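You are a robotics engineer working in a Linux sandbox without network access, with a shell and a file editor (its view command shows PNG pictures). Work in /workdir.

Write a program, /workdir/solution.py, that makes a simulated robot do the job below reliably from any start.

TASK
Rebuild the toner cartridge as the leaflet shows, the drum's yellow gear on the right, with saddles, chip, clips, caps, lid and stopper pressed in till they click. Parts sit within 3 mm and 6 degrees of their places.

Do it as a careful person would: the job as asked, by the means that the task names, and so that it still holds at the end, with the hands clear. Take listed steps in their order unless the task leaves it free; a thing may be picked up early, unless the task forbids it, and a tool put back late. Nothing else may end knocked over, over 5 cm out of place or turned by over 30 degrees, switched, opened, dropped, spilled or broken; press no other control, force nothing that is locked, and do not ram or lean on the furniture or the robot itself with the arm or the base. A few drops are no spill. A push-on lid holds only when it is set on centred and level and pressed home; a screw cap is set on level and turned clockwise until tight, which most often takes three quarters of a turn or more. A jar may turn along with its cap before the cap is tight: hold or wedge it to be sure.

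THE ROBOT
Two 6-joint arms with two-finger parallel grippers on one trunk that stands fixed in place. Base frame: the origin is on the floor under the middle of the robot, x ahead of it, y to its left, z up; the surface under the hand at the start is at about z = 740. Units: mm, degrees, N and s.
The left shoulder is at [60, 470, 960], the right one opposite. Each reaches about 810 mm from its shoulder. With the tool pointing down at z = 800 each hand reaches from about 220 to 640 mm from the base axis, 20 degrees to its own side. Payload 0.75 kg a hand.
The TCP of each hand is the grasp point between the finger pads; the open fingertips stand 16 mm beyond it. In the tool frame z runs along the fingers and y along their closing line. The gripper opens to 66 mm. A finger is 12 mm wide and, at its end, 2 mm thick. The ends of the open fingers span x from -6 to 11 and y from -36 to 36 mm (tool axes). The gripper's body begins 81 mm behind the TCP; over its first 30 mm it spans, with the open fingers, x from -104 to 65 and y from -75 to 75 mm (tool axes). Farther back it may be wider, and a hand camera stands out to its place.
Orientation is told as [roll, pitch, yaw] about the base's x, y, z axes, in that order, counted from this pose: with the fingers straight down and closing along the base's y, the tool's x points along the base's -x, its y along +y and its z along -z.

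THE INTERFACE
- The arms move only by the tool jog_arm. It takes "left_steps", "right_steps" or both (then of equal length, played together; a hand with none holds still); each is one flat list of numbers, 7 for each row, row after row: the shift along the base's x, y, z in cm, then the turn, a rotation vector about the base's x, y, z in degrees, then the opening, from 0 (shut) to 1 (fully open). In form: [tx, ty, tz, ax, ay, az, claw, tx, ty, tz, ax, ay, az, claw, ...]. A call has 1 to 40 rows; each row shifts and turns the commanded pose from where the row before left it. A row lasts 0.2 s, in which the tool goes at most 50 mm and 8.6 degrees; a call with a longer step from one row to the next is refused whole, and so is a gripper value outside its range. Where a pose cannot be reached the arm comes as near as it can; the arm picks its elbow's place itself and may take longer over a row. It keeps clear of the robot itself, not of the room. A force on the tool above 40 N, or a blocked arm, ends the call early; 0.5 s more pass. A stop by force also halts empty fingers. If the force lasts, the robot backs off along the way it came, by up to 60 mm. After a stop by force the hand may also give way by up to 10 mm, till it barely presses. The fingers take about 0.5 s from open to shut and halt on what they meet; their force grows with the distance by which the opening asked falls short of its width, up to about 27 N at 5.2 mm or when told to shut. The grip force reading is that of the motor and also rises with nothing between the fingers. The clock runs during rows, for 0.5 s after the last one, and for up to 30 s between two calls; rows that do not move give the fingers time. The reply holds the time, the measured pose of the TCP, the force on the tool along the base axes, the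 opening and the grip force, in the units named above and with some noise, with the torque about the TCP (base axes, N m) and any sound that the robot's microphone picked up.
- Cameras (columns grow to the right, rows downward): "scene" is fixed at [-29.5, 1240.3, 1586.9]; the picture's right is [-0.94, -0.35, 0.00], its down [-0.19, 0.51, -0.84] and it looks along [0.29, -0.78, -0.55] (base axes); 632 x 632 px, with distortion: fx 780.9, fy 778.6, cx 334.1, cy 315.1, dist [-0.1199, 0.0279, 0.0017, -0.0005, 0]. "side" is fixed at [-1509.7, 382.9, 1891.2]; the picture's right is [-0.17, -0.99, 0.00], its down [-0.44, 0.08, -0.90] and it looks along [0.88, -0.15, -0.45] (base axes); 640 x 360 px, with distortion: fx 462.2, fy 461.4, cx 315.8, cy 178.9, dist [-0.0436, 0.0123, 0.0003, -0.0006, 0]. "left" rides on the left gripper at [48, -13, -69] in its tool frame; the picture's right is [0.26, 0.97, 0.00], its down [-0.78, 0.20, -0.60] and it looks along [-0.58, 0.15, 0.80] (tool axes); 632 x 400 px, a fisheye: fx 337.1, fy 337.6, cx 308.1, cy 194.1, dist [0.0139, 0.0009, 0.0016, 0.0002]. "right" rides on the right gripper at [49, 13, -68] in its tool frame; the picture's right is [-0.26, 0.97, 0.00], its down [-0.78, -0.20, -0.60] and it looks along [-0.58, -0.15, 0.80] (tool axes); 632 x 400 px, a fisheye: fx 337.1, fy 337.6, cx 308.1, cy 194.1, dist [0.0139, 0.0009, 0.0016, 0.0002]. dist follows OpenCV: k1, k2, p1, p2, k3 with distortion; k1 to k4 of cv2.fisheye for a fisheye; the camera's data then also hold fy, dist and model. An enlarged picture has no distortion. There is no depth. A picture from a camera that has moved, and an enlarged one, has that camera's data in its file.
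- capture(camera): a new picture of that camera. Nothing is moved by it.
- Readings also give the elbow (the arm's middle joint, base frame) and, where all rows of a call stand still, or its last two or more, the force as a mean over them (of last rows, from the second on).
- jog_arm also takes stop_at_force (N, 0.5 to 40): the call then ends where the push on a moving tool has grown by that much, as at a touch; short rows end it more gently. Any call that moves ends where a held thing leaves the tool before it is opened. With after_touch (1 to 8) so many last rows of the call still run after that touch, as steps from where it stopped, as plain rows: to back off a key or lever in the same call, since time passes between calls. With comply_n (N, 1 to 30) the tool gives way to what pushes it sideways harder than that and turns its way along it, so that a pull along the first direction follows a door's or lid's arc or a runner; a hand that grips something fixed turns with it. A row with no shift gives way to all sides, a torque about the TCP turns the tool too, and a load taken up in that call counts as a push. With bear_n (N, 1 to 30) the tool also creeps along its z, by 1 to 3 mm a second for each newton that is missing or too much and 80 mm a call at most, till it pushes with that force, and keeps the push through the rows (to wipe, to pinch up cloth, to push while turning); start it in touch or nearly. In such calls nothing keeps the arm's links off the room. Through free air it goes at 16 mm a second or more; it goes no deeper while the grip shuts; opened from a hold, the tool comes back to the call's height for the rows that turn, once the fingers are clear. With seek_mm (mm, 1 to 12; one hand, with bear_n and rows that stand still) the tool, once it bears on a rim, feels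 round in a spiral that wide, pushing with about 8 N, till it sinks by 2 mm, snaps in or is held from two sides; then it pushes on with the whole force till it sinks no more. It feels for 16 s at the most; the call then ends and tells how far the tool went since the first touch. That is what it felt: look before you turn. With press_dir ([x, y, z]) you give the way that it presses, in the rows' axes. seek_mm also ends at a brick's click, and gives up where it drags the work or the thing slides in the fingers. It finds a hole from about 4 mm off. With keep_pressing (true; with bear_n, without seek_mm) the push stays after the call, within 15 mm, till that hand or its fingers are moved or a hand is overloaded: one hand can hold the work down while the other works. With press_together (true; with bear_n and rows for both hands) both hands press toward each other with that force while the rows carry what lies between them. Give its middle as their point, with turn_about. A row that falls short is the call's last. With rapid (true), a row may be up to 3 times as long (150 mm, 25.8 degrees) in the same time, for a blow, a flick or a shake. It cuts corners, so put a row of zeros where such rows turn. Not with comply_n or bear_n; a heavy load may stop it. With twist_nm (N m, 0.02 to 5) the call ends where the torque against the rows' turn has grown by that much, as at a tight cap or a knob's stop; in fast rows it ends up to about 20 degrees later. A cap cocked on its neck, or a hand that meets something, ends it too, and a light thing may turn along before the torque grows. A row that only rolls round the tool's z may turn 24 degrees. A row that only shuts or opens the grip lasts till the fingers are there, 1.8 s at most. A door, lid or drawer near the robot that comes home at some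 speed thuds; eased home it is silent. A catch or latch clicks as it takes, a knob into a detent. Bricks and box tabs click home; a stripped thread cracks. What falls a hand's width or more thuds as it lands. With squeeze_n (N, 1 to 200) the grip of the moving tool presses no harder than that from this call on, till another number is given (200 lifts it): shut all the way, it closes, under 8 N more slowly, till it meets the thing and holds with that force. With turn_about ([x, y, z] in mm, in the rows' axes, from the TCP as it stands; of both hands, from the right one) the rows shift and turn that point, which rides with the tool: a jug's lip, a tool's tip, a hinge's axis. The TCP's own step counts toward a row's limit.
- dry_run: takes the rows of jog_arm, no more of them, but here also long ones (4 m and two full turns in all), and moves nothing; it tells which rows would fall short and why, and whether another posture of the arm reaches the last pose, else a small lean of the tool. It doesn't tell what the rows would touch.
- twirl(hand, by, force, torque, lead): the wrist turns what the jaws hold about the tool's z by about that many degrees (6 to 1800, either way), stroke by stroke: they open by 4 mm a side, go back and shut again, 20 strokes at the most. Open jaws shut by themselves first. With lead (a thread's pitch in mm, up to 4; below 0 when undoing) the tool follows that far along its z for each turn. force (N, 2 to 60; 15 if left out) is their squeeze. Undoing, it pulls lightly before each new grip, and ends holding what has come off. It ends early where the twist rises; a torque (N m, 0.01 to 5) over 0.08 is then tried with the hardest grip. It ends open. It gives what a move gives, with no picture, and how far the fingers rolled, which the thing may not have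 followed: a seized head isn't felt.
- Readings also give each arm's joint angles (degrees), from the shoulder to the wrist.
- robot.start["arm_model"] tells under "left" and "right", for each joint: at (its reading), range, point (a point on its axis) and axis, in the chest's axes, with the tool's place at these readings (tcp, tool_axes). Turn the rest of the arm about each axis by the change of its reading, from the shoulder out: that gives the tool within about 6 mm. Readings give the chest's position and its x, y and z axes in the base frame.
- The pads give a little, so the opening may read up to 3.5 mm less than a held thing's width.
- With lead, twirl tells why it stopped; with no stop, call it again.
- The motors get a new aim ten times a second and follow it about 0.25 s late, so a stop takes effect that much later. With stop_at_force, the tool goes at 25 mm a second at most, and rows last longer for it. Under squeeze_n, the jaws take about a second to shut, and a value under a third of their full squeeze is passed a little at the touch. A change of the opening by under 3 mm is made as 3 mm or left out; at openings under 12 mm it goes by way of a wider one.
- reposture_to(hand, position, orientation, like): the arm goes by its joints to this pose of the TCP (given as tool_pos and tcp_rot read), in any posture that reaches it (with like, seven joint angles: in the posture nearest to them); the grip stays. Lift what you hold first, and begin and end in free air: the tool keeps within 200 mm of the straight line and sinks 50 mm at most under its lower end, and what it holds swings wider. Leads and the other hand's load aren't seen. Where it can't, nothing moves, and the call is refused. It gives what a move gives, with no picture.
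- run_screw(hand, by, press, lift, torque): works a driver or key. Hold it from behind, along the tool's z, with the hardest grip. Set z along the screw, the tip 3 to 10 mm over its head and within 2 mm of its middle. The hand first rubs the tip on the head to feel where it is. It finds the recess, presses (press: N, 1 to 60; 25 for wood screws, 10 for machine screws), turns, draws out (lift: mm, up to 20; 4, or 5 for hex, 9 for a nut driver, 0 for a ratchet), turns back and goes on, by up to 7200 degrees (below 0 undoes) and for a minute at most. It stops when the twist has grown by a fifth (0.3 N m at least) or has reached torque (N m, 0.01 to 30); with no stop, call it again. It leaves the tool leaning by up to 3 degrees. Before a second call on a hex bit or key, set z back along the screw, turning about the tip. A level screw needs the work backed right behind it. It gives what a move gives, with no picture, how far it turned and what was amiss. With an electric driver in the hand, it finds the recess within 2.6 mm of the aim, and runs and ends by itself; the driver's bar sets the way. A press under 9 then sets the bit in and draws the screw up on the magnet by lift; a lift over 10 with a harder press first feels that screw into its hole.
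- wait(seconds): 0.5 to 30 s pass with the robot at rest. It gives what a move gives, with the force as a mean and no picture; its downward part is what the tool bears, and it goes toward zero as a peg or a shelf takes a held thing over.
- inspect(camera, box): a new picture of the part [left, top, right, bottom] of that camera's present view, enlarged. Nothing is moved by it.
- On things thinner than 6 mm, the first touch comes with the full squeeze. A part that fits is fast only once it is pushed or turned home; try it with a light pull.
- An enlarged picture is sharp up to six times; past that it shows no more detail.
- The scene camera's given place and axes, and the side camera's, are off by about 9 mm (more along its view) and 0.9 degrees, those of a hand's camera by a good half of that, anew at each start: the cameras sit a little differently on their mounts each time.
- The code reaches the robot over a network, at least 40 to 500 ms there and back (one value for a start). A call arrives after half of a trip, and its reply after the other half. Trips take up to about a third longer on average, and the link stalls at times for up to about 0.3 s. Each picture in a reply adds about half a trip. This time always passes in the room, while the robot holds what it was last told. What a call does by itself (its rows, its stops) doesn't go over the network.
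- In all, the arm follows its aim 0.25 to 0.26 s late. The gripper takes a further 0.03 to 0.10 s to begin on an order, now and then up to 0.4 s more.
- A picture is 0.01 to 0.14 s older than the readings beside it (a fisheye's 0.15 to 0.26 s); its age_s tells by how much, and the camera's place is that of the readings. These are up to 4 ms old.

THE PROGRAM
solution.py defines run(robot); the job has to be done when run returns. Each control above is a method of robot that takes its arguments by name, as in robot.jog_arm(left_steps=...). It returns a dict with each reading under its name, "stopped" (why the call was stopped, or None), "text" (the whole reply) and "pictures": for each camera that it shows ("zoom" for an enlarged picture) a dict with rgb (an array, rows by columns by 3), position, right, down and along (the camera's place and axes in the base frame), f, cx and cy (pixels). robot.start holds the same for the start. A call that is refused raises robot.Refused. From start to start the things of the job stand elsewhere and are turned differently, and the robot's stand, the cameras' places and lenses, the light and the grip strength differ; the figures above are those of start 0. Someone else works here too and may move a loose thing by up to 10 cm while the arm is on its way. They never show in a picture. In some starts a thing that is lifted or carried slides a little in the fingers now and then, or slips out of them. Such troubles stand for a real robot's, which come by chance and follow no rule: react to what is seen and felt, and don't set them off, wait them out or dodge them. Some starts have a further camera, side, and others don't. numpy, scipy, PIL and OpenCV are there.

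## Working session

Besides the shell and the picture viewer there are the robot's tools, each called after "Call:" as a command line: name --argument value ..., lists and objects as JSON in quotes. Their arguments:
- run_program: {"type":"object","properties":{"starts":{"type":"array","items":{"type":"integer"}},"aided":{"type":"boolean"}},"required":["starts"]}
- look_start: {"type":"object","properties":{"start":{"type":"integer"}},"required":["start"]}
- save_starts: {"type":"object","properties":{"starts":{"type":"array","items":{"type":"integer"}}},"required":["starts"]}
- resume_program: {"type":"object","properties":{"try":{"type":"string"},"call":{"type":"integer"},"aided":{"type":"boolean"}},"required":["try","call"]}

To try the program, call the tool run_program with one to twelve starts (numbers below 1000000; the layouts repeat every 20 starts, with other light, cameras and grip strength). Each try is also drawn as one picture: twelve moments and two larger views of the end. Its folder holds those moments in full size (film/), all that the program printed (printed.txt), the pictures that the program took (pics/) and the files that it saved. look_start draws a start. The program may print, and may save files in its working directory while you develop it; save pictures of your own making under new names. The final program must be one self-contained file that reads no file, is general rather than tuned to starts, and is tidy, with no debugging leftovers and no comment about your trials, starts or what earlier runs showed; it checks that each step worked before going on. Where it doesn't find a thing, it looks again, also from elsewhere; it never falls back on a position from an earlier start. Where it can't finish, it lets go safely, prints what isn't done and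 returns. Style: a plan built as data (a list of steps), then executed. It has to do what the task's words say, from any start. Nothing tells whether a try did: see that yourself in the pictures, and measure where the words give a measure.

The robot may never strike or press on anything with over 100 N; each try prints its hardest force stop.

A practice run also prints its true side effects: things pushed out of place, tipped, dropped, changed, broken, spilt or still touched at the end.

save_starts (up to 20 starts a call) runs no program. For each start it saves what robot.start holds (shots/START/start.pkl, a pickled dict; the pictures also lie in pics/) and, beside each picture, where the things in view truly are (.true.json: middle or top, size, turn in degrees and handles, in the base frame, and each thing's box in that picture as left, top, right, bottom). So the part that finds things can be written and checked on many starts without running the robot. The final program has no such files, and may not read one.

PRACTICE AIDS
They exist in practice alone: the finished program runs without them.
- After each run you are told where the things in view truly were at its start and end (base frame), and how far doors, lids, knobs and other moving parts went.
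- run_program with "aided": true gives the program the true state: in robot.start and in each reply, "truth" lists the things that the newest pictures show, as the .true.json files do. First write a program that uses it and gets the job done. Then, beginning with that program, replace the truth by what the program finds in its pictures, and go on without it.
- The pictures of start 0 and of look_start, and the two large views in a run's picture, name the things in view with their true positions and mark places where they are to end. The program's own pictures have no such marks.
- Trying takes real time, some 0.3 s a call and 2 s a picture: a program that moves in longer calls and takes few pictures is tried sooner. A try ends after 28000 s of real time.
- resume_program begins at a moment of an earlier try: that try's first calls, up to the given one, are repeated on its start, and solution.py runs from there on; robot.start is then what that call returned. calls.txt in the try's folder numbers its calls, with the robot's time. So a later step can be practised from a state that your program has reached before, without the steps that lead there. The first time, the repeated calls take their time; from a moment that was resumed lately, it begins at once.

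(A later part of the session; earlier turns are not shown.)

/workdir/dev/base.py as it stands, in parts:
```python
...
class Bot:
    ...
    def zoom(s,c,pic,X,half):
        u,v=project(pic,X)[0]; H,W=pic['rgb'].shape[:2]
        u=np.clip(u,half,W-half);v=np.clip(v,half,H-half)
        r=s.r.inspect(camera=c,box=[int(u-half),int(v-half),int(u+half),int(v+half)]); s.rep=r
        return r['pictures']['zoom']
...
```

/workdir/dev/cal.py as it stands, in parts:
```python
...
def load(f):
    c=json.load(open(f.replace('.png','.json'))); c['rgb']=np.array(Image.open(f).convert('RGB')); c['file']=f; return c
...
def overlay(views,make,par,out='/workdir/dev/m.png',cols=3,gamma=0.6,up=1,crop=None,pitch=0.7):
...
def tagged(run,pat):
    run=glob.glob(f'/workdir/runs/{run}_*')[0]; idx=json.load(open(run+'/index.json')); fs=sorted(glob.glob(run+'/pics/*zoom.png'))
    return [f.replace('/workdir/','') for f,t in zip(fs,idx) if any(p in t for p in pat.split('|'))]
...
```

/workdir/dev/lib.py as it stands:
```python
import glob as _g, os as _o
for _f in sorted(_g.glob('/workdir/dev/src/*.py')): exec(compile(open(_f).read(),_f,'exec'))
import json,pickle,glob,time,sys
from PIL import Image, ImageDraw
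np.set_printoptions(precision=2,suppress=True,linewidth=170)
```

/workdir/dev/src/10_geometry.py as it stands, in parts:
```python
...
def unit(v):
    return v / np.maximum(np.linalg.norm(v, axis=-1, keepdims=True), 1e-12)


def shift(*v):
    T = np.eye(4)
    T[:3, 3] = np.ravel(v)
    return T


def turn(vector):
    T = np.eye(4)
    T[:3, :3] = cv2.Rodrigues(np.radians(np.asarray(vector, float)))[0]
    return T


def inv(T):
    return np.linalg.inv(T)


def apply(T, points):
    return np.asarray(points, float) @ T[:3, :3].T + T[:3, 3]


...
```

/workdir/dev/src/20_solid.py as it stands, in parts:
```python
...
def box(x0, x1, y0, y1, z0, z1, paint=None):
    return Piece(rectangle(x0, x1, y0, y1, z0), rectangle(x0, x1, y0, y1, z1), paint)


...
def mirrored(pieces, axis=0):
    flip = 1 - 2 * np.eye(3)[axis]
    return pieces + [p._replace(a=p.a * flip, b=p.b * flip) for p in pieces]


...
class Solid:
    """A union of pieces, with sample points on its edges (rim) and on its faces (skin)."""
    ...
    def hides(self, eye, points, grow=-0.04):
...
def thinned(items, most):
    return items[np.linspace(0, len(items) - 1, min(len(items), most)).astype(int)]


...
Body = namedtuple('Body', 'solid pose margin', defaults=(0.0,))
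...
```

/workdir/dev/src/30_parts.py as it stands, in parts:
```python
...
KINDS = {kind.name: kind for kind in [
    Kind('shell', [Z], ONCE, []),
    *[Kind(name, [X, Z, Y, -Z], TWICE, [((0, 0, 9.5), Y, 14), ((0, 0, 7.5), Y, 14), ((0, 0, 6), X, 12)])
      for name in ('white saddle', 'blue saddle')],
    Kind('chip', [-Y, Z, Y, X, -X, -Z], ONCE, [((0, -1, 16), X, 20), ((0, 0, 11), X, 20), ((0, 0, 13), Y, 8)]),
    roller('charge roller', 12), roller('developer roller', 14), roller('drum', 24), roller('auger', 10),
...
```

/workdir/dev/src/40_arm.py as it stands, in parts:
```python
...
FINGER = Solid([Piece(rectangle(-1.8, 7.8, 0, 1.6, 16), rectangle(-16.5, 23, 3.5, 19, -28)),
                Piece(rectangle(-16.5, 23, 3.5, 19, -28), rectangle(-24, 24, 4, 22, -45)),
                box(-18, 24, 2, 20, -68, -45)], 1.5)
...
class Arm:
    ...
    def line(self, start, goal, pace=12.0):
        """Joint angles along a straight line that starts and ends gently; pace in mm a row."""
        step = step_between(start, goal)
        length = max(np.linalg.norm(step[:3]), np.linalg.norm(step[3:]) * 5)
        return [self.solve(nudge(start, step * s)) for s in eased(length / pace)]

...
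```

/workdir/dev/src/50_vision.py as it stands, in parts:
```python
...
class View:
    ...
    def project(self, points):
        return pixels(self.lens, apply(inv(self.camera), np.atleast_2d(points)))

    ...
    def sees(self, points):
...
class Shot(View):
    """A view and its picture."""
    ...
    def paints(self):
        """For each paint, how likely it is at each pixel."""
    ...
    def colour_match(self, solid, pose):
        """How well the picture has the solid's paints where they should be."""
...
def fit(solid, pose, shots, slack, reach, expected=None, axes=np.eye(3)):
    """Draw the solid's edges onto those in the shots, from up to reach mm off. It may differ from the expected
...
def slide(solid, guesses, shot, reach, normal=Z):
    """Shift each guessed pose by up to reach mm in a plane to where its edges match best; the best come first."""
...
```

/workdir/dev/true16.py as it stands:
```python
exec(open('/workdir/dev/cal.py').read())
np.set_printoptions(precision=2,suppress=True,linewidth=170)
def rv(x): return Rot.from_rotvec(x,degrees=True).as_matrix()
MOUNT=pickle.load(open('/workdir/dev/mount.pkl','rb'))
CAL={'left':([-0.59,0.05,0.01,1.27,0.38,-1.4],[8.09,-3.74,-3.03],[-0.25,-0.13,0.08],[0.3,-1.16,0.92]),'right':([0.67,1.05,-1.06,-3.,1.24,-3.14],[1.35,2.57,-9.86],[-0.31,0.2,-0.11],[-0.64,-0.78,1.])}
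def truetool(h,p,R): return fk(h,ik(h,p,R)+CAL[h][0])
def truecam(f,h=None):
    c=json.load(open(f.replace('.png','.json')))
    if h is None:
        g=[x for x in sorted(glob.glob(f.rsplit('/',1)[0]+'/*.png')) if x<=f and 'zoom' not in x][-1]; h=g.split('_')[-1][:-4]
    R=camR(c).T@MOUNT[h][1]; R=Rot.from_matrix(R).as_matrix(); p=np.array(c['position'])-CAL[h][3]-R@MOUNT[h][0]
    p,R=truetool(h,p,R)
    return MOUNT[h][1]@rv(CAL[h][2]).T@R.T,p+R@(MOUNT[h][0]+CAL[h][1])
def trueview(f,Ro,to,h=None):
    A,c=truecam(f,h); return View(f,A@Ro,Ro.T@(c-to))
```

Call:
run_program --starts '[20,22,23,27,30,34,38,31]'

```text
start 20: the program ran to its end; ended at 349 s after 74 calls; force stops 0; side effects: none; picture: runs/020_start20/film.png
truly, at the start (base frame, mm): cartridge shell middle [531.0, 76.0, 763.0], turned -92.0 degrees; charge roller middle [326.0, 401.0, 762.0], turned -108.0 degrees; toner auger middle [375.0, 385.0, 763.0], turned -108.0 degrees; developer roller middle [425.0, 369.0, 763.0], turned -108.0 degrees; imaging drum middle [577.0, 350.0, 752.0], turned 63.0 degrees; drum wiper middle [333.0, -227.0, 746.0], turned 117.0 degrees; drum cover middle [602.0, -261.0, 745.0], turned 91.0 degrees; white roller saddle middle [333.0, 179.0, 746.0], turned -5.0 degrees; wiper clip middle [405.0, 7.0, 746.0], turned -111.0 degrees; bearing cap middle [306.0, 88.0, 746.0], turned 177.0 degrees; blue roller saddle middle [407.0, 72.0, 746.0], turned -114.0 degrees; wiper clip middle [271.0, -43.0, 746.0], turned -69.0 degrees; bearing cap middle [294.0, 15.0, 746.0], turned -168.0 degrees; counter chip middle [406.0, 145.0, 744.0], turned 63.0 degrees; hopper lid middle [494.0, -241.0, 750.0], turned -86.0 degrees; hopper stopper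 middle [363.0, 7.0, 750.0], turned 155.0 degrees
truly, at the end (base frame, mm): cartridge shell middle [531.0, 76.0, 763.0], turned -92.0 degrees; charge roller middle [326.0, 401.0, 762.0], turned -108.0 degrees; toner auger middle [375.0, 385.0, 763.0], turned -108.0 degrees; developer roller middle [425.0, 369.0, 763.0], turned -108.0 degrees; imaging drum middle [577.0, 350.0, 752.0], turned 63.0 degrees; drum wiper middle [333.0, -227.0, 746.0], turned 117.0 degrees; drum cover middle [602.0, -261.0, 745.0], turned 91.0 degrees; white roller saddle middle [333.0, 179.0, 746.0], turned -5.0 degrees; wiper clip middle [405.0, 7.0, 746.0], turned -111.0 degrees; bearing cap middle [306.0, 88.0, 746.0], turned 177.0 degrees; blue roller saddle middle [407.0, 72.0, 746.0], turned -114.0 degrees; wiper clip middle [271.0, -43.0, 746.0], turned -69.0 degrees; bearing cap middle [294.0, 15.0, 746.0], turned -168.0 degrees; counter chip middle [406.0, 145.0, 744.0], turned 63.0 degrees; hopper lid middle [494.0, -241.0, 750.0], turned -86.0 degrees; hopper stopper middle [363.0, 7.0, 750.0], turned 155.0 degrees

start 22: the program ran to its end; ended at 215 s after 43 calls; force stops 0; side effects: none; picture: runs/020_start22/film.png
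truly, at the start (base frame, mm): cartridge shell middle [539.0, -137.0, 763.0], turned -107.0 degrees; charge roller middle [437.0, 168.0, 762.0], turned -83.0 degrees; toner auger middle [489.0, 174.0, 763.0], turned -83.0 degrees; developer roller middle [540.0, 180.0, 763.0], turned -83.0 degrees; imaging drum middle [635.0, 256.0, 752.0], turned -58.0 degrees; drum wiper middle [327.0, -387.0, 746.0], turned 87.0 degrees; drum cover middle [659.0, -421.0, 745.0], turned 28.0 degrees; white roller saddle middle [331.0, 6.0, 746.0], turned 166.0 degrees; wiper clip middle [352.0, -107.0, 746.0], turned 167.0 degrees; bearing cap middle [311.0, -93.0, 746.0], turned -7.0 degrees; blue roller saddle middle [401.0, -32.0, 747.0], turned -80.0 degrees; wiper clip middle [392.0, -230.0, 746.0], turned 140.0 degrees; bearing cap middle [340.0, -163.0, 746.0], turned -7.0 degrees; counter chip middle [395.0, -87.0, 744.0], turned 68.0 degrees; hopper lid middle [446.0, -470.0, 750.0], turned -83.0 degrees; hopper stopper middle [379.0, -360.0, 750.0], turned -96.0 degrees
truly, at the end (base frame, mm): cartridge shell middle [539.0, -137.0, 763.0], turned -107.0 degrees; charge roller middle [437.0, 168.0, 762.0], turned -83.0 degrees; toner auger middle [489.0, 174.0, 763.0], turned -83.0 degrees; developer roller middle [540.0, 180.0, 763.0], turned -83.0 degrees; imaging drum middle [635.0, 256.0, 752.0], turned -58.0 degrees; drum wiper middle [327.0, -387.0, 746.0], turned 87.0 degrees; drum cover middle [659.0, -421.0, 745.0], turned 28.0 degrees; white roller saddle middle [331.0, 6.0, 746.0], turned 166.0 degrees; wiper clip middle [352.0, -107.0, 746.0], turned 167.0 degrees; bearing cap middle [311.0, -93.0, 746.0], turned -7.0 degrees; blue roller saddle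 middle [401.0, -32.0, 747.0], turned -80.0 degrees; wiper clip middle [392.0, -230.0, 746.0], turned 140.0 degrees; bearing cap middle [340.0, -163.0, 746.0], turned -7.0 degrees; counter chip middle [395.0, -87.0, 744.0], turned 68.0 degrees; hopper lid middle [446.0, -470.0, 750.0], turned -83.0 degrees; hopper stopper middle [379.0, -360.0, 750.0], turned -96.0 degrees
Traceback (most recent call last):
  File "solution.py", line 972, in run
    r.calibrate()
    ~~~~~~~~~~~^^
  File "solution.py", line 937, in calibrate
    raise Trouble('the %s camera cannot make out the shell' % arm.hand)
<run_path>.Trouble: the left camera cannot make out the shell

start 23: the program ran to its end; ended at 227 s after 49 calls; force stops 0; side effects: none; picture: runs/020_start23/film.png
truly, at the start (base frame, mm): cartridge shell middle [531.0, 5.0, 763.0], turned -87.0 degrees; charge roller middle [461.0, 291.0, 762.0], turned -70.0 degrees; toner auger middle [510.0, 309.0, 763.0], turned -70.0 degrees; developer roller middle [559.0, 326.0, 763.0], turned -70.0 degrees; imaging drum middle [608.0, 344.0, 768.0], turned -70.0 degrees; drum wiper middle [404.0, -422.0, 746.0], turned 106.0 degrees; drum cover middle [693.0, -428.0, 745.0], turned 119.0 degrees; white roller saddle middle [353.0, 20.0, 746.0], turned -63.0 degrees; wiper clip middle [403.0, -64.0, 746.0], turned -89.0 degrees; bearing cap middle [314.0, 129.0, 746.0], turned -42.0 degrees; blue roller saddle middle [428.0, 136.0, 747.0], turned -103.0 degrees; wiper clip middle [419.0, -100.0, 746.0], turned -146.0 degrees; bearing cap middle [363.0, -97.0, 746.0], turned -8.0 degrees; counter chip middle [389.0, 31.0, 751.0], turned -97.0 degrees; hopper lid middle [510.0, -310.0, 750.0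], turned -90.0 degrees; hopper stopper middle [442.0, -266.0, 750.0], turned 72.0 degrees
truly, at the end (base frame, mm): cartridge shell middle [531.0, 5.0, 763.0], turned -87.0 degrees; charge roller middle [461.0, 291.0, 762.0], turned -70.0 degrees; toner auger middle [510.0, 309.0, 763.0], turned -70.0 degrees; developer roller middle [559.0, 326.0, 763.0], turned -70.0 degrees; imaging drum middle [608.0, 344.0, 768.0], turned -70.0 degrees; drum wiper middle [404.0, -422.0, 746.0], turned 106.0 degrees; drum cover middle [693.0, -428.0, 745.0], turned 119.0 degrees; white roller saddle middle [353.0, 20.0, 746.0], turned -63.0 degrees; wiper clip middle [403.0, -64.0, 746.0], turned -89.0 degrees; bearing cap middle [314.0, 129.0, 746.0], turned -42.0 degrees; blue roller saddle middle [428.0, 136.0, 747.0], turned -103.0 degrees; wiper clip middle [419.0, -100.0, 746.0], turned -146.0 degrees; bearing cap middle [363.0, -97.0, 746.0], turned -8.0 degrees; counter chip middle [389.0, 31.0, 751.0], turned -97.0 degrees; hopper lid middle [510.0, -310.0, 750.0], turned -90.0 degrees; hopper stopper middle [442.0, -266.0, 750.0], turned 72.0 degrees
Traceback (most recent call last):
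  File "solution.py", line 972, in run
    r.calibrate()
    ~~~~~~~~~~~^^
  File "solution.py", line 937, in calibrate
    raise Trouble('the %s camera cannot make out the shell' % arm.hand)
<run_path>.Trouble: the left camera cannot make out the shell

start 27: the program ran to its end; ended at 331 s after 76 calls; force stops 0; side effects: none; picture: runs/020_start27/film.png
truly, at the start (base frame, mm): cartridge shell middle [494.0, 40.0, 763.0], turned -90.0 degrees; charge roller middle [378.0, 335.0, 762.0], turned -76.0 degrees; toner auger middle [429.0, 348.0, 763.0], turned -76.0 degrees; developer roller middle [479.0, 360.0, 763.0], turned -76.0 degrees; imaging drum middle [646.0, 413.0, 752.0], turned -76.0 degrees; drum wiper middle [629.0, -275.0, 746.0], turned -101.0 degrees; drum cover middle [513.0, -287.0, 745.0], turned -95.0 degrees; white roller saddle middle [268.0, 106.0, 746.0], turned 26.0 degrees; wiper clip middle [383.0, -22.0, 746.0], turned 160.0 degrees; bearing cap middle [317.0, 53.0, 746.0], turned 54.0 degrees; blue roller saddle middle [338.0, 144.0, 746.0], turned 51.0 degrees; wiper clip middle [329.0, -34.0, 746.0], turned -36.0 degrees; bearing cap middle [382.0, -77.0, 746.0], turned 106.0 degrees; counter chip middle [386.0, 140.0, 744.0], turned 94.0 degrees; hopper lid middle [417.0, -246.0, 750.0], turned 83.0 degrees; hopper stopper middle [331.0, -164.0, 750.0], turned -88.0 degrees
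truly, at the end (base frame, mm): cartridge shell middle [494.0, 40.0, 763.0], turned -90.0 degrees; charge roller middle [378.0, 335.0, 762.0], turned -76.0 degrees; toner auger middle [429.0, 348.0, 763.0], turned -76.0 degrees; developer roller middle [479.0, 360.0, 763.0], turned -76.0 degrees; imaging drum middle [646.0, 413.0, 752.0], turned -76.0 degrees; drum wiper middle [629.0, -275.0, 746.0], turned -101.0 degrees; drum cover middle [513.0, -287.0, 745.0], turned -95.0 degrees; white roller saddle middle [268.0, 106.0, 746.0], turned 26.0 degrees; wiper clip middle [383.0, -22.0, 746.0], turned 160.0 degrees; bearing cap middle [317.0, 53.0, 746.0], turned 54.0 degrees; blue roller saddle middle [338.0, 144.0, 746.0], turned 51.0 degrees; wiper clip middle [329.0, -34.0, 746.0], turned -36.0 degrees; bearing cap middle [382.0, -77.0, 746.0], turned 106.0 degrees; counter chip middle [386.0, 140.0, 744.0], turned 94.0 degrees; hopper lid middle [417.0, -246.0, 750.0], turned 83.0 degrees; hopper stopper middle [331.0, -164.0, 750.0], turned -88.0 degrees

start 30: the program ran to its end; ended at 346 s after 74 calls; force stops 0; side effects: none; picture: runs/020_start30/film.png
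truly, at the start (base frame, mm): cartridge shell middle [510.0, 46.0, 763.0], turned 73.0 degrees; charge roller middle [441.0, 409.0, 762.0], turned -109.0 degrees; toner auger middle [490.0, 392.0, 763.0], turned -109.0 degrees; developer roller middle [539.0, 376.0, 763.0], turned -109.0 degrees; imaging drum middle [589.0, 359.0, 768.0], turned -109.0 degrees; drum wiper middle [272.0, 136.0, 746.0], turned -88.0 degrees; drum cover middle [663.0, -308.0, 745.0], turned 167.0 degrees; white roller saddle middle [462.0, 223.0, 746.0], turned -90.0 degrees; wiper clip middle [361.0, -17.0, 746.0], turned 93.0 degrees; bearing cap middle [325.0, 97.0, 750.0], turned -3.0 degrees; blue roller saddle middle [497.0, 223.0, 747.0], turned -61.0 degrees; wiper clip middle [299.0, -115.0, 746.0], turned 170.0 degrees; bearing cap middle [335.0, -88.0, 750.0], turned 5.0 degrees; counter chip middle [367.0, 26.0, 744.0], turned -135.0 degrees; hopper lid middle [465.0, -265.0, 750.0], turned -91.0 degrees; hopper stopper middle [389.0, -138.0, 750.0], turned -108.0 degrees
truly, at the end (base frame, mm): cartridge shell middle [510.0, 46.0, 763.0], turned 73.0 degrees; charge roller middle [441.0, 409.0, 762.0], turned -109.0 degrees; toner auger middle [490.0, 392.0, 763.0], turned -109.0 degrees; developer roller middle [539.0, 376.0, 763.0], turned -109.0 degrees; imaging drum middle [589.0, 359.0, 768.0], turned -109.0 degrees; drum wiper middle [272.0, 136.0, 746.0], turned -88.0 degrees; drum cover middle [663.0, -308.0, 745.0], turned 167.0 degrees; white roller saddle middle [462.0, 223.0, 746.0], turned -90.0 degrees; wiper clip middle [361.0, -17.0, 746.0], turned 93.0 degrees; bearing cap middle [325.0, 97.0, 750.0], turned -3.0 degrees; blue roller saddle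 middle [497.0, 223.0, 747.0], turned -61.0 degrees; wiper clip middle [299.0, -115.0, 746.0], turned 170.0 degrees; bearing cap middle [335.0, -88.0, 750.0], turned 5.0 degrees; counter chip middle [367.0, 26.0, 744.0], turned -135.0 degrees; hopper lid middle [465.0, -265.0, 750.0], turned -91.0 degrees; hopper stopper middle [389.0, -138.0, 750.0], turned -108.0 degrees

start 34: the program ran to its end; ended at 332 s after 76 calls; force stops 0; side effects: none; picture: runs/020_start34/film.png
truly, at the start (base frame, mm): cartridge shell middle [559.0, 19.0, 763.0], turned -70.0 degrees; charge roller middle [493.0, 311.0, 762.0], turned -74.0 degrees; toner auger middle [543.0, 325.0, 763.0], turned -74.0 degrees; developer roller middle [593.0, 339.0, 763.0], turned -74.0 degrees; imaging drum middle [643.0, 353.0, 768.0], turned -74.0 degrees; drum wiper middle [425.0, -326.0, 746.0], turned -88.0 degrees; drum cover middle [629.0, -349.0, 745.0], turned -97.0 degrees; white roller saddle middle [421.0, 148.0, 747.0], turned -99.0 degrees; wiper clip middle [409.0, 19.0, 746.0], turned -57.0 degrees; bearing cap middle [345.0, 23.0, 746.0], turned 125.0 degrees; blue roller saddle middle [390.0, 105.0, 746.0], turned -43.0 degrees; wiper clip middle [400.0, -145.0, 746.0], turned 7.0 degrees; bearing cap middle [333.0, -159.0, 746.0], turned 111.0 degrees; counter chip middle [402.0, -25.0, 751.0], turned -77.0 degrees; hopper lid middle [508.0, -358.0, 750.0], turned 76.0 degrees; hopper stopper middle [357.0, -290.0, 750.0], turned 24.0 degrees
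truly, at the end (base frame, mm): cartridge shell middle [559.0, 19.0, 763.0], turned -70.0 degrees; charge roller middle [493.0, 311.0, 762.0], turned -74.0 degrees; toner auger middle [543.0, 325.0, 763.0], turned -74.0 degrees; developer roller middle [593.0, 339.0, 763.0], turned -74.0 degrees; imaging drum middle [643.0, 353.0, 768.0], turned -74.0 degrees; drum wiper middle [425.0, -326.0, 746.0], turned -88.0 degrees; drum cover middle [629.0, -349.0, 745.0], turned -97.0 degrees; white roller saddle middle [368.0, 215.0, 747.0], turned -98.0 degrees; wiper clip middle [409.0, 19.0, 746.0], turned -57.0 degrees; bearing cap middle [345.0, 23.0, 746.0], turned 125.0 degrees; blue roller saddle middle [390.0, 105.0, 746.0], turned -43.0 degrees; wiper clip middle [400.0, -145.0, 746.0], turned 7.0 degrees; bearing cap middle [333.0, -159.0, 746.0], turned 111.0 degrees; counter chip middle [402.0, -25.0, 751.0], turned -77.0 degrees; hopper lid middle [508.0, -358.0, 750.0], turned 76.0 degrees; hopper stopper middle [357.0, -290.0, 750.0], turned 24.0 degrees

start 38: the program ran to its end; ended at 316 s after 73 calls; force stops 0; side effects: none; picture: runs/020_start38/film.png
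truly, at the start (base frame, mm): cartridge shell middle [578.0, -10.0, 763.0], turned 97.0 degrees; charge roller middle [413.0, 284.0, 762.0], turned -69.0 degrees; toner auger middle [461.0, 303.0, 763.0], turned -69.0 degrees; developer roller middle [510.0, 321.0, 763.0], turned -69.0 degrees; imaging drum middle [585.0, 409.0, 756.0], turned 92.0 degrees; drum wiper middle [421.0, -351.0, 746.0], turned -106.0 degrees; drum cover middle [626.0, -325.0, 745.0], turned -97.0 degrees; white roller saddle middle [330.0, 134.0, 746.0], turned 129.0 degrees; wiper clip middle [333.0, -100.0, 746.0], turned -159.0 degrees; bearing cap middle [357.0, 75.0, 746.0], turned 171.0 degrees; blue roller saddle middle [469.0, 127.0, 746.0], turned -118.0 degrees; wiper clip middle [431.0, -134.0, 746.0], turned 37.0 degrees; bearing cap middle [384.0, 3.0, 746.0], turned -75.0 degrees; counter chip middle [443.0, -80.0, 744.0], turned 52.0 degrees; hopper lid middle [505.0, -317.0, 750.0], turned -89.0 degrees; hopper stopper middle [324.0, -189.0, 750.0], turned -30.0 degrees
truly, at the end (base frame, mm): cartridge shell middle [578.0, -10.0, 763.0], turned 97.0 degrees; charge roller middle [413.0, 284.0, 762.0], turned -69.0 degrees; toner auger middle [461.0, 303.0, 763.0], turned -69.0 degrees; developer roller middle [510.0, 321.0, 763.0], turned -69.0 degrees; imaging drum middle [585.0, 409.0, 756.0], turned 92.0 degrees; drum wiper middle [421.0, -351.0, 746.0], turned -106.0 degrees; drum cover middle [626.0, -325.0, 745.0], turned -97.0 degrees; white roller saddle middle [330.0, 134.0, 746.0], turned 129.0 degrees; wiper clip middle [333.0, -100.0, 746.0], turned -159.0 degrees; bearing cap middle [357.0, 75.0, 746.0], turned 171.0 degrees; blue roller saddle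 middle [469.0, 127.0, 746.0], turned -118.0 degrees; wiper clip middle [431.0, -134.0, 746.0], turned 37.0 degrees; bearing cap middle [384.0, 3.0, 746.0], turned -75.0 degrees; counter chip middle [443.0, -80.0, 744.0], turned 52.0 degrees; hopper lid middle [505.0, -317.0, 750.0], turned -89.0 degrees; hopper stopper middle [324.0, -189.0, 750.0], turned -30.0 degrees

start 31: the program ran to its end; ended at 330 s after 76 calls; force stops 0; side effects: none; picture: runs/020_start31/film.png
truly, at the start (base frame, mm): cartridge shell middle [543.0, 38.0, 763.0], turned -91.0 degrees; charge roller middle [338.0, 354.0, 762.0], turned -80.0 degrees; toner auger middle [389.0, 363.0, 763.0], turned -80.0 degrees; developer roller middle [440.0, 373.0, 763.0], turned -80.0 degrees; imaging drum middle [608.0, 417.0, 752.0], turned -71.0 degrees; drum wiper middle [310.0, -354.0, 746.0], turned 84.0 degrees; drum cover middle [612.0, -276.0, 745.0], turned -70.0 degrees; white roller saddle middle [372.0, 165.0, 746.0], turned 89.0 degrees; wiper clip middle [388.0, -19.0, 746.0], turned -44.0 degrees; bearing cap middle [328.0, 32.0, 746.0], turned 86.0 degrees; blue roller saddle middle [398.0, 102.0, 747.0], turned -93.0 degrees; wiper clip middle [441.0, -31.0, 746.0], turned 52.0 degrees; bearing cap middle [320.0, -50.0, 746.0], turned -171.0 degrees; counter chip middle [435.0, 40.0, 744.0], turned 110.0 degrees; hopper lid middle [486.0, -262.0, 750.0], turned -88.0 degrees; hopper stopper middle [286.0, -144.0, 750.0], turned 2.0 degrees
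truly, at the end (base frame, mm): cartridge shell middle [543.0, 38.0, 763.0], turned -91.0 degrees; charge roller middle [338.0, 354.0, 762.0], turned -80.0 degrees; toner auger middle [389.0, 363.0, 763.0], turned -80.0 degrees; developer roller middle [440.0, 373.0, 763.0], turned -80.0 degrees; imaging drum middle [608.0, 417.0, 752.0], turned -71.0 degrees; drum wiper middle [310.0, -354.0, 746.0], turned 84.0 degrees; drum cover middle [612.0, -276.0, 745.0], turned -70.0 degrees; white roller saddle middle [372.0, 165.0, 746.0], turned 89.0 degrees; wiper clip middle [388.0, -19.0, 746.0], turned -44.0 degrees; bearing cap middle [328.0, 32.0, 746.0], turned 86.0 degrees; blue roller saddle middle [398.0, 102.0, 747.0], turned -93.0 degrees; wiper clip middle [441.0, -31.0, 746.0], turned 52.0 degrees; bearing cap middle [320.0, -50.0, 746.0], turned -171.0 degrees; counter chip middle [435.0, 40.0, 744.0], turned 110.0 degrees; hopper lid middle [486.0, -262.0, 750.0], turned -88.0 degrees; hopper stopper middle [286.0, -144.0, 750.0], turned 2.0 degrees
```

```bash
cd /workdir; for d in runs/020_*; do echo $d $(grep mount $d/log.txt | cut -d' ' -f3) '|' $(grep calib $d/log.txt | cut -d' ' -f3); grep solved $d/log.txt | tail -1; tail -2 $d/log.txt | tr '\n' ' '; echo; done
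```

```text
runs/020_start20 0.98 1.0 | 0.71 0.63 0.65 0.75 0.65 0.65 0.74 0.65 0.63 0.6 0.7 0.67 0.7 0.66
  solved [array([-0.96, -0.19,  0.09,  2.39, -0.03,  1.98]), array([-0.32,  0.06, -0.15,  1.07, -0.04, -0.55])] [0.34 0.31 0.36 0.51 0.4  0.32]
shell [531.99  76.77 763.7 ] -91.74 10.2 cpu 10.79 
runs/020_start22 1.0 0.97 | 0.15 0.15 0.19 0.15 0.17 0.14 0.18 0.14 0.19 0.15 0.17 0.15 0.18 0.15 File
 cpu 11.28 
runs/020_start23 0.99 0.98 | 0.14 0.21 0.23 0.24 0.2 0.17 0.19 0.21 0.19 0.21 0.22 0.21 0.23 0.2 File
 cpu 12.56 
runs/020_start27 0.99 0.99 | 0.68 0.59 0.65 0.74 0.74 0.77 0.75 0.69 0.68 0.74 0.75 0.73 0.68 0.72
  solved [array([ 1.5 ,  0.33, -0.53, -1.41, -2.3 ,  0.55]), array([ 0.35,  0.32, -0.2 , -3.15,  1.04, -4.48])] [0.65 0.64 0.61 0.76 0.63 0.52]
shell [495.57  33.32 763.7 ] -90.82 10.89 cpu 11.5 
runs/020_start30 0.99 0.98 | 0.63 0.68 0.69 0.66 0.76 0.74 0.69 0.65 0.63 0.65 0.76 0.76 0.69 0.78
  solved [array([-0.4 ,  0.08, -0.41,  0.79,  2.31,  2.71]), array([ 1.  ,  0.01,  0.06, -1.76, -0.06, -0.93])] [0.36 0.24 0.56 0.47 0.77 0.31]
shell [506.21  48.05 763.7 ] 73.22 10.32 cpu 10.87 
runs/020_start31 0.99 1.0 | 0.71 0.63 0.62 0.63 0.72 0.73 0.63 0.71 0.7 0.73 0.75 0.77 0.75 0.77
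  solved [array([-0.51,  0.06, -0.18,  0.95,  1.73, -0.83]), array([ 1.74,  0.38, -0.37, -4.17, -0.15, -2.3 ])] [0.41 0.59 0.37 0.57 0.73 0.42]
shell [539.76  38.81 763.7 ] -90.49 10.46 cpu 11.08 
runs/020_start34 0.98 0.99 | 0.71 0.57 0.72 0.72 0.66 0.73 0.67 0.67 0.64 0.64 0.68 0.68 0.67 0.65
  solved [array([ 0.9 ,  0.16, -0.26, -0.24, -1.95, -0.88]), array([-0.83, -0.01, -0.07,  0.29,  1.59,  2.69])] [0.47 0.66 0.54 1.1  0.85 0.38]
shell [560.36  12.02 763.7 ] -70.48 10.91 cpu 11.45 
runs/020_start38 0.93 0.99 | 0.68 0.64 0.56 0.7 0.65 0.72 0.71 0.72 0.66 0.6 0.73 0.66 0.69 0.58
  solved [array([-0.9 , -0.01, -0.24,  3.13,  1.72,  0.85]), array([ 1.49,  0.43, -0.25, -4.65,  1.16, -2.71])] [0.72 0.59 0.7  0.84 0.96 0.42]
shell [574.07 -12.64 763.7 ] 97.75 10.97 cpu 11.53 
```

```bash
cd /workdir; python3 - <<'EOF'
import glob,numpy as np
from PIL import Image
rows=[]
for s in (22,23):
    a=Image.open(sorted(glob.glob(f'runs/020_start{s}/pics/*left.png'))[-1]); b=Image.open(sorted(glob.glob(f'runs/020_start{s}/pics/*zoom.png'))[2]).resize((400,400))
    rows.append(np.concatenate([np.array(a),np.array(b)],1))
Image.fromarray(np.concatenate(rows)).save('dev/m.png')
EOF
```

```text
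(no output)
```

View /workdir/dev/m.png

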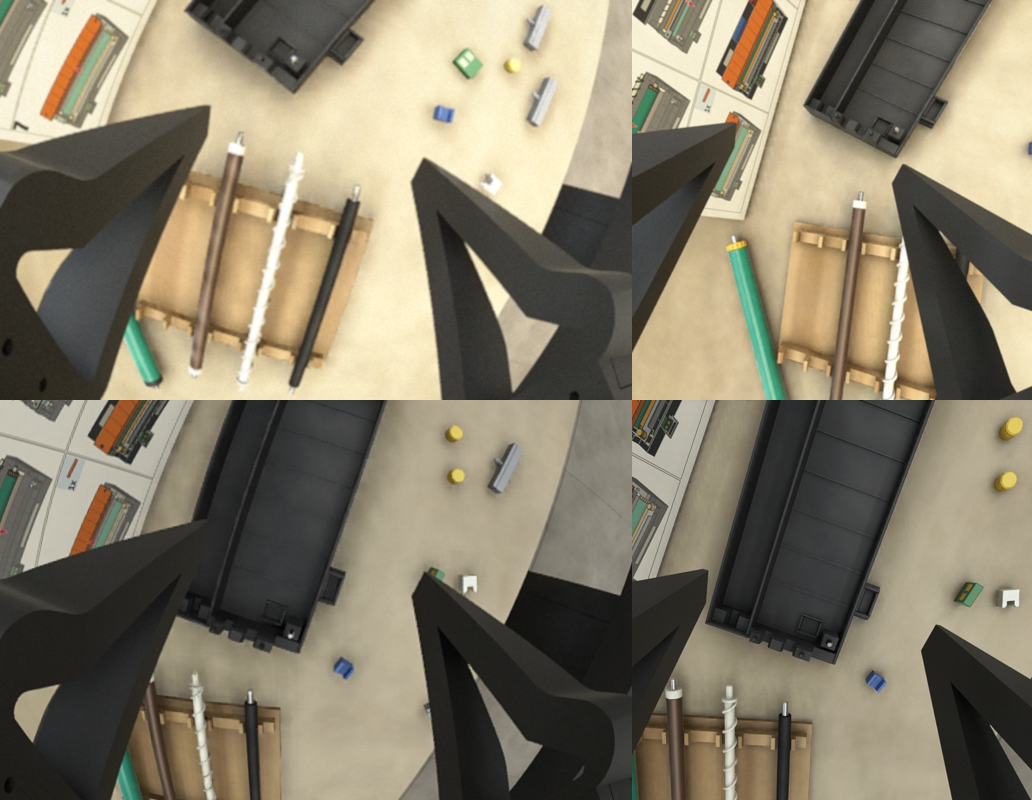

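```bash
cd /workdir; cat >> dev/lib.py <<'EOF'
def LOG(*a): print(*[round(float(x),2) if isinstance(x,(float,np.floating)) else x for x in a])
def survey_shots(run): return [Shot(l,c,[Body(FINGER,p,m) for p,m in sc]) for l,c,sc in pickle.load(open(f'/workdir/runs/{run}/survey.pkl','rb'))]
def truth(start): return json.load(open(f'/workdir/shots/{start%20}/pics/000_scene.true.json'))['things']
def mosaic(shots,h=742,res=2.0):
    g=np.mgrid[850:150:-res,700:-700:-res]; P=np.c_[g.reshape(2,-1).T,np.full(g[0].size,h)]; acc=0;W=1e-9
    for s in shots:
        w=(s.sees(P)*(300/np.linalg.norm(P-s.eye,axis=1))**16).reshape(g[0].shape)[...,None]
        acc=acc+w*cv2.remap(s.lens['rgb'],s.project(P).reshape(*g[0].shape,2).astype('f4'),None,1); W=W+w
    return (acc/W).astype('u1')
EOF
export OMP_NUM_THREADS=1 OPENBLAS_NUM_THREADS=1; python3 - <<'EOF'
exec(open('dev/lib.py').read())
ims=[mosaic(survey_shots(f'020_start{s}')) for s in (20,27,30,34,38,31)]
for im in ims:
    for x in range(200,900,100): cv2.line(im,(0,(850-x)//2),(8,(850-x)//2),(255,0,255))
    for y in range(-600,700,100): cv2.line(im,((700-y)//2,342),((700-y)//2,350),(255,0,255))
Image.fromarray(np.concatenate([np.concatenate(ims[k:k+2],1) for k in (0,2,4)])).save('dev/m.png')
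EOF
```

```text
(no output)
```

View /workdir/dev/m.png

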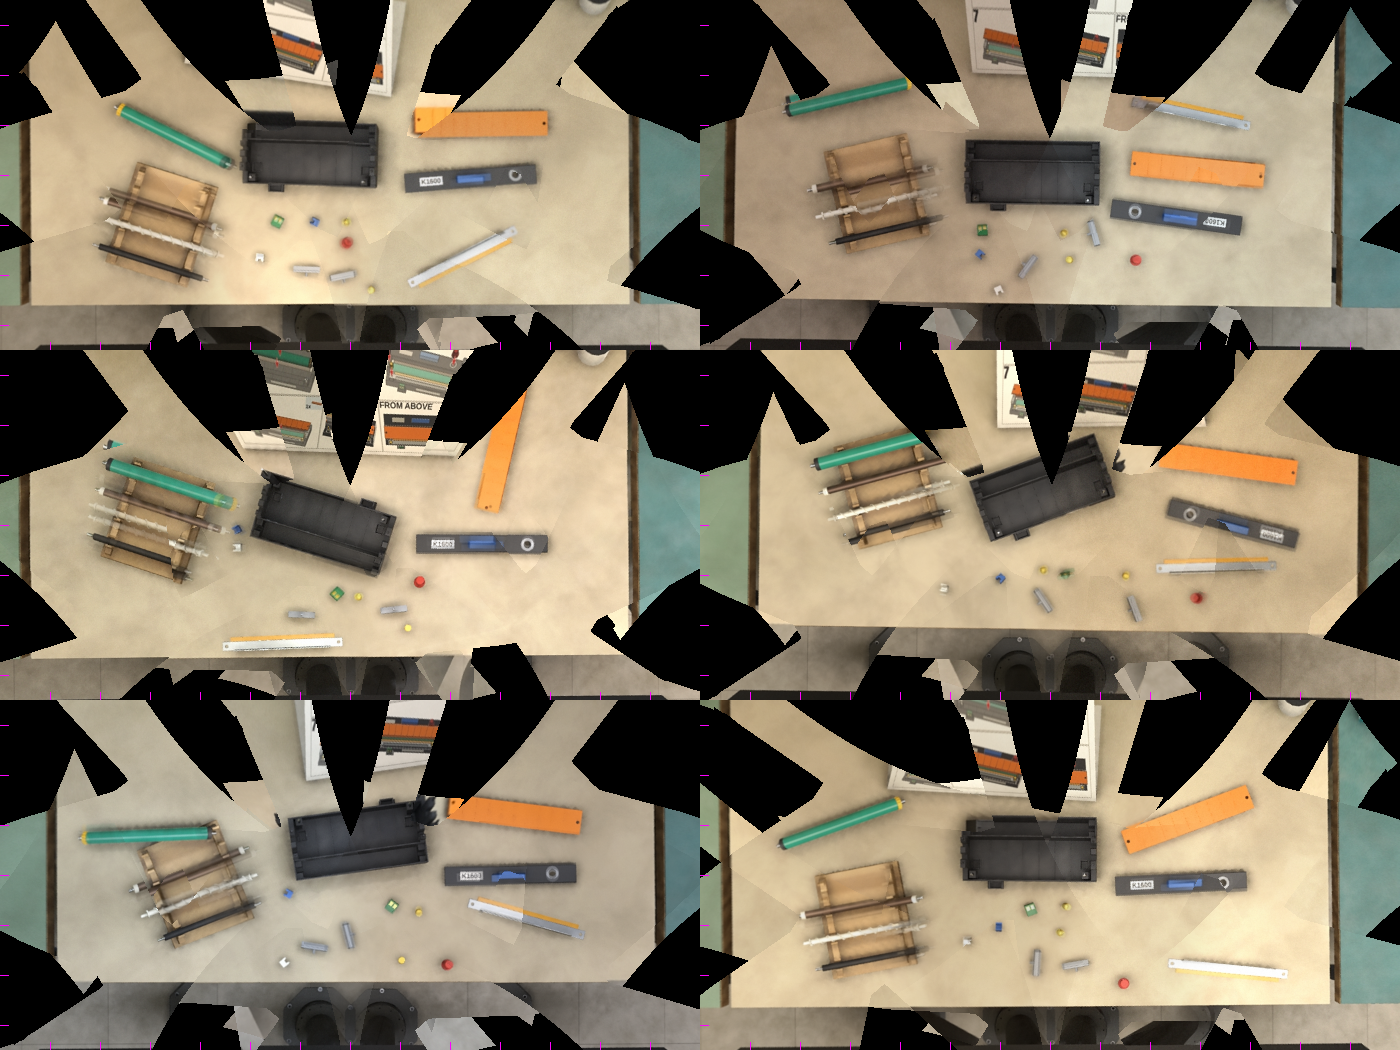

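```bash
cd /workdir; export OMP_NUM_THREADS=1 OPENBLAS_NUM_THREADS=1; cat > dev/paints.py <<'EOF'
exec(open('/workdir/dev/lib.py').read())
NAME={'cartridge shell':'shell','toner auger':'auger','imaging drum':'drum','drum wiper':'wiper','drum cover':'cover','white roller saddle':'white saddle','blue roller saddle':'blue saddle','wiper clip':'clip','bearing cap':'cap','counter chip':'chip','hopper lid':'lid','hopper stopper':'stopper'}
def tone(sh):
    r,g,b=np.moveaxis(np.log(sh.image)*2,2,0); t=np.dstack([(r+g+b)/3,r-g,g-b]); s=t[::4,::4].reshape(-1,3)
    be=s[(np.abs(s[:,1]-0.12)<0.16)&(np.abs(s[:,2]-0.24)<0.22)&(s[:,0]>-1.2)]; m=np.median(be,0); return t-m,m
acc={}
if __name__=='__main__':
  for st in (20,27,30,34,38,31):
    shots=survey_shots(f'020_start{st}'); tn=[tone(s) for s in shots]; print(st,np.array([m for _,m in tn]).round(2).tolist()[::2])
    for t in truth(st):
        k=KINDS[NAME.get(t['name'],t['name'])]; c=np.array(t['centre']); S=k.solid
        rest=k.rests[0] if k.long or t['tilt']==0 and k.name in('clip','stopper') or t['tilt']==90 else k.rests[1]
        if k.rolls and c[2]>760: rest=shift(0,0,16)@rest
        for sh,(T,_) in zip(shots,tn):
            if not sh.sees(c[None])[0] or np.linalg.norm(sh.eye-c)>430: continue
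            G=[shift(c[0],c[1],0)@turn(Z*(t['yaw']+a))@rest for a in ((0,180) if k.long else (0,90,180,270))]
            P=slide(S,G,sh,9)
            if not P: continue
            pose,f=max((fit(S,p,[sh],(5,5,.5,.3,.3,3),2) for p in P[:2]),key=lambda r:r[1]+sh.colour_match(S,r[0]))
            if f<0.55: continue
            eye=apply(inv(pose),sh.eye); i=np.flatnonzero(((unit(eye-S.skin)*S.normals).sum(1)>0.6)); i=thinned(i,600); i=i[~S.hides(eye,S.skin[i])]; W=apply(pose,S.skin[i]); ok=sh.sees(W); i=i[ok]; u,v=sh.project(W[ok]).round().astype(int).T
            for p in set(S.paints[i])-{None}:
                m=S.paints[i]==p
                if m.sum()>8: acc.setdefault((p,k.name),[]).append(np.median(T[v[m],u[m]],0))
    a=[t for t in truth(st) if t['name']=='toner auger'][0]; W=apply(shift(a['centre'][:2]+[746])@turn(Z*a['yaw']),[(x,y,0) for x in range(-50,50,10) for y in (-26,26)])
    for sh,(T,_) in zip(shots,tn):
        ok=sh.sees(W)
        if ok.sum()>10: u,v=sh.project(W[ok]).round().astype(int).T; acc.setdefault(('wood',''),[]).append(np.median(T[v,u],0))
        W2=np.array([(200,y,740.) for y in range(-500,500,20) if abs(y)>200]); ok=sh.sees(W2)
        if ok.sum()>5: u,v=sh.project(W2[ok]).round().astype(int).T; acc.setdefault(('floor',''),[]).append(np.median(T[v,u],0))
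  for k in sorted(acc): a=np.array(acc[k]); print(k,len(a),np.median(a,0),np.percentile(a,10,axis=0),np.percentile(a,90,axis=0))
EOF
python3 dev/paints.py
cat > dev/frack.py <<'EOF'
exec(open('/workdir/dev/fsmall.py').read().split("def saddle")[0])
def rack(p):
    g=G(p); return [box(-g.L,g.L,-g.W,g.W,0,g.t)]+mirrored([box(g.a,g.b,-g.w,g.w,g.t,g.h)])
par=dict(L=90,W=107,t=6,a=69,b=81,w=102,h=16); S=Solid(rack(par),1.0)
views=[trueview(f,rz(-71),np.array([384.5,300.5,740])) for f in tagged('009','roller|auger|imaging')]
par=fit(views,rack,par,list(par),radii=(30,24,16,14,12,10,8,6,5,4,3),pitch=1,posesig=(.03,.1))
overlay([views[k] for k in(0,1,3,11)],rack,par,cols=4,up=0.7,gamma=.9,pitch=1)
EOF
python3 dev/frack.py
```

```text
20 [[-0.3100000023841858, 0.10000000149011612, 0.20999999344348907], [-0.41999998688697815, 0.11999999731779099, 0.2199999988079071], [-0.33000001311302185, 0.07000000029802322, 0.18000000715255737], [-0.3799999952316284, 0.07999999821186066, 0.1899999976158142]]
27 [[-0.5400000214576721, 0.14000000059604645, 0.1899999976158142], [-0.5799999833106995, 0.14000000059604645, 0.1899999976158142], [-0.25, 0.05000000074505806, 0.14000000059604645], [-0.3400000035762787, 0.05000000074505806, 0.14000000059604645]]
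30 [[-0.3499999940395355, 0.07999999821186066, 0.1899999976158142], [-0.4399999976158142, 0.09000000357627869, 0.20000000298023224], [-0.25, 0.09000000357627869, 0.17000000178813934], [-0.23000000417232513, 0.10999999940395355, 0.18000000715255737]]
34 [[-0.4699999988079071, 0.10000000149011612, 0.20000000298023224], [-0.3400000035762787, 0.10999999940395355, 0.20999999344348907], [-0.49000000953674316, 0.11999999731779099, 0.23000000417232513], [-0.3400000035762787, 0.12999999523162842, 0.23999999463558197]]
38 [[-0.3799999952316284, 0.029999999329447746, 0.10000000149011612], [-0.36000001430511475, 0.03999999910593033, 0.10999999940395355], [-0.3499999940395355, 0.07000000029802322, 0.12999999523162842], [-0.41999998688697815, 0.07000000029802322, 0.12999999523162842]]
31 [[-0.3700000047683716, 0.10000000149011612, 0.20999999344348907], [-0.4300000071525574, 0.10999999940395355, 0.2199999988079071], [-0.25999999046325684, 0.07999999821186066, 0.1899999976158142], [-0.2199999988079071, 0.09000000357627869, 0.20000000298023224]]
(np.str_('amber'), 'chip') 12 [-0.01 -0.07  0.36] [-0.35 -0.13 -0.04] [ 0.21 -0.02  0.6 ]
('amber', 'wiper') 11 [-0.01  0.13  0.31] [-0.21  0.07  0.2 ] [0.03 0.2  0.54]
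('black', 'charge roller') 15 [-1.17 -0.04 -0.12] [-1.26 -0.05 -0.15] [-0.99 -0.02 -0.1 ]
('black', 'drum') 7 [-0.8  -0.18 -0.08] [-1.   -0.21 -0.1 ] [-0.72 -0.08 -0.06]
('black', 'lid') 14 [-0.8  -0.05 -0.16] [-0.91 -0.07 -0.17] [-0.64 -0.04 -0.15]
(np.str_('black'), 'shell') 2 [-1.13 -0.06 -0.16] [-1.15 -0.06 -0.16] [-1.11 -0.05 -0.16]
(np.str_('blue'), 'blue saddle') 5 [-0.24 -0.29 -0.51] [-0.32 -0.35 -0.55] [-0.11 -0.26 -0.47]
('blue', 'lid') 14 [-0.29 -0.37 -0.55] [-0.33 -0.42 -0.58] [-0.18 -0.33 -0.53]
('brown', 'developer roller') 13 [-0.65  0.13  0.03] [-0.71  0.11 -0.01] [-0.59  0.15  0.04]
('floor', '') 11 [-0.39 -0.01 -0.05] [-0.87 -0.02 -0.06] [-0.15  0.01 -0.04]
(np.str_('green'), 'chip') 15 [-0.34 -0.37  0.16] [-0.6  -0.56  0.07] [-0.2  -0.28  0.31]
('grey', 'cap') 19 [ 0.01 -0.07 -0.16] [-0.08 -0.08 -0.17] [ 0.1  -0.06 -0.16]
('grey', 'wiper') 11 [ 0.19 -0.08 -0.17] [-0.05 -0.09 -0.18] [ 0.3  -0.07 -0.15]
('orange', 'cover') 7 [-0.24  0.33  0.54] [-0.28  0.28  0.39] [-0.18  0.41  0.62]
(np.str_('red'), 'stopper') 8 [-0.38  0.77 -0.02] [-0.46  0.69 -0.04] [-0.3   0.82  0.  ]
('teal', 'drum') 7 [-0.46 -0.93  0.02] [-0.52 -0.97  0.01] [-0.43 -0.92  0.03]
(np.str_('white'), 'auger') 15 [ 0.27 -0.06 -0.1 ] [ 0.18 -0.08 -0.12] [ 0.37 -0.04 -0.08]
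('white', 'developer roller') 12 [ 0.3  -0.07 -0.12] [ 0.22 -0.09 -0.15] [ 0.35 -0.05 -0.09]
('white', 'lid') 11 [ 0.17 -0.08 -0.17] [ 0.12 -0.09 -0.19] [ 0.24 -0.07 -0.14]
(np.str_('white'), 'white saddle') 8 [ 0.32 -0.08 -0.14] [ 0.29 -0.09 -0.17] [ 0.4  -0.06 -0.11]
('wood', '') 20 [-0.17  0.1   0.14] [-0.31  0.08  0.08] [-0.05  0.12  0.18]
(np.str_('yellow'), 'clip') 11 [ 0.07 -0.04  0.5 ] [-0.   -0.08  0.32] [0.09 0.05 0.63]
('yellow', 'drum') 5 [-0.11  0.07  0.68] [-0.18  0.04  0.66] [-0.06  0.1   0.74]
median res 0.8 inl 0.44
L=85.38, W=104.21, t=3.20(±0.3), a=65.82, b=77.55, w=104.17, h=8.33(±0.3)
```

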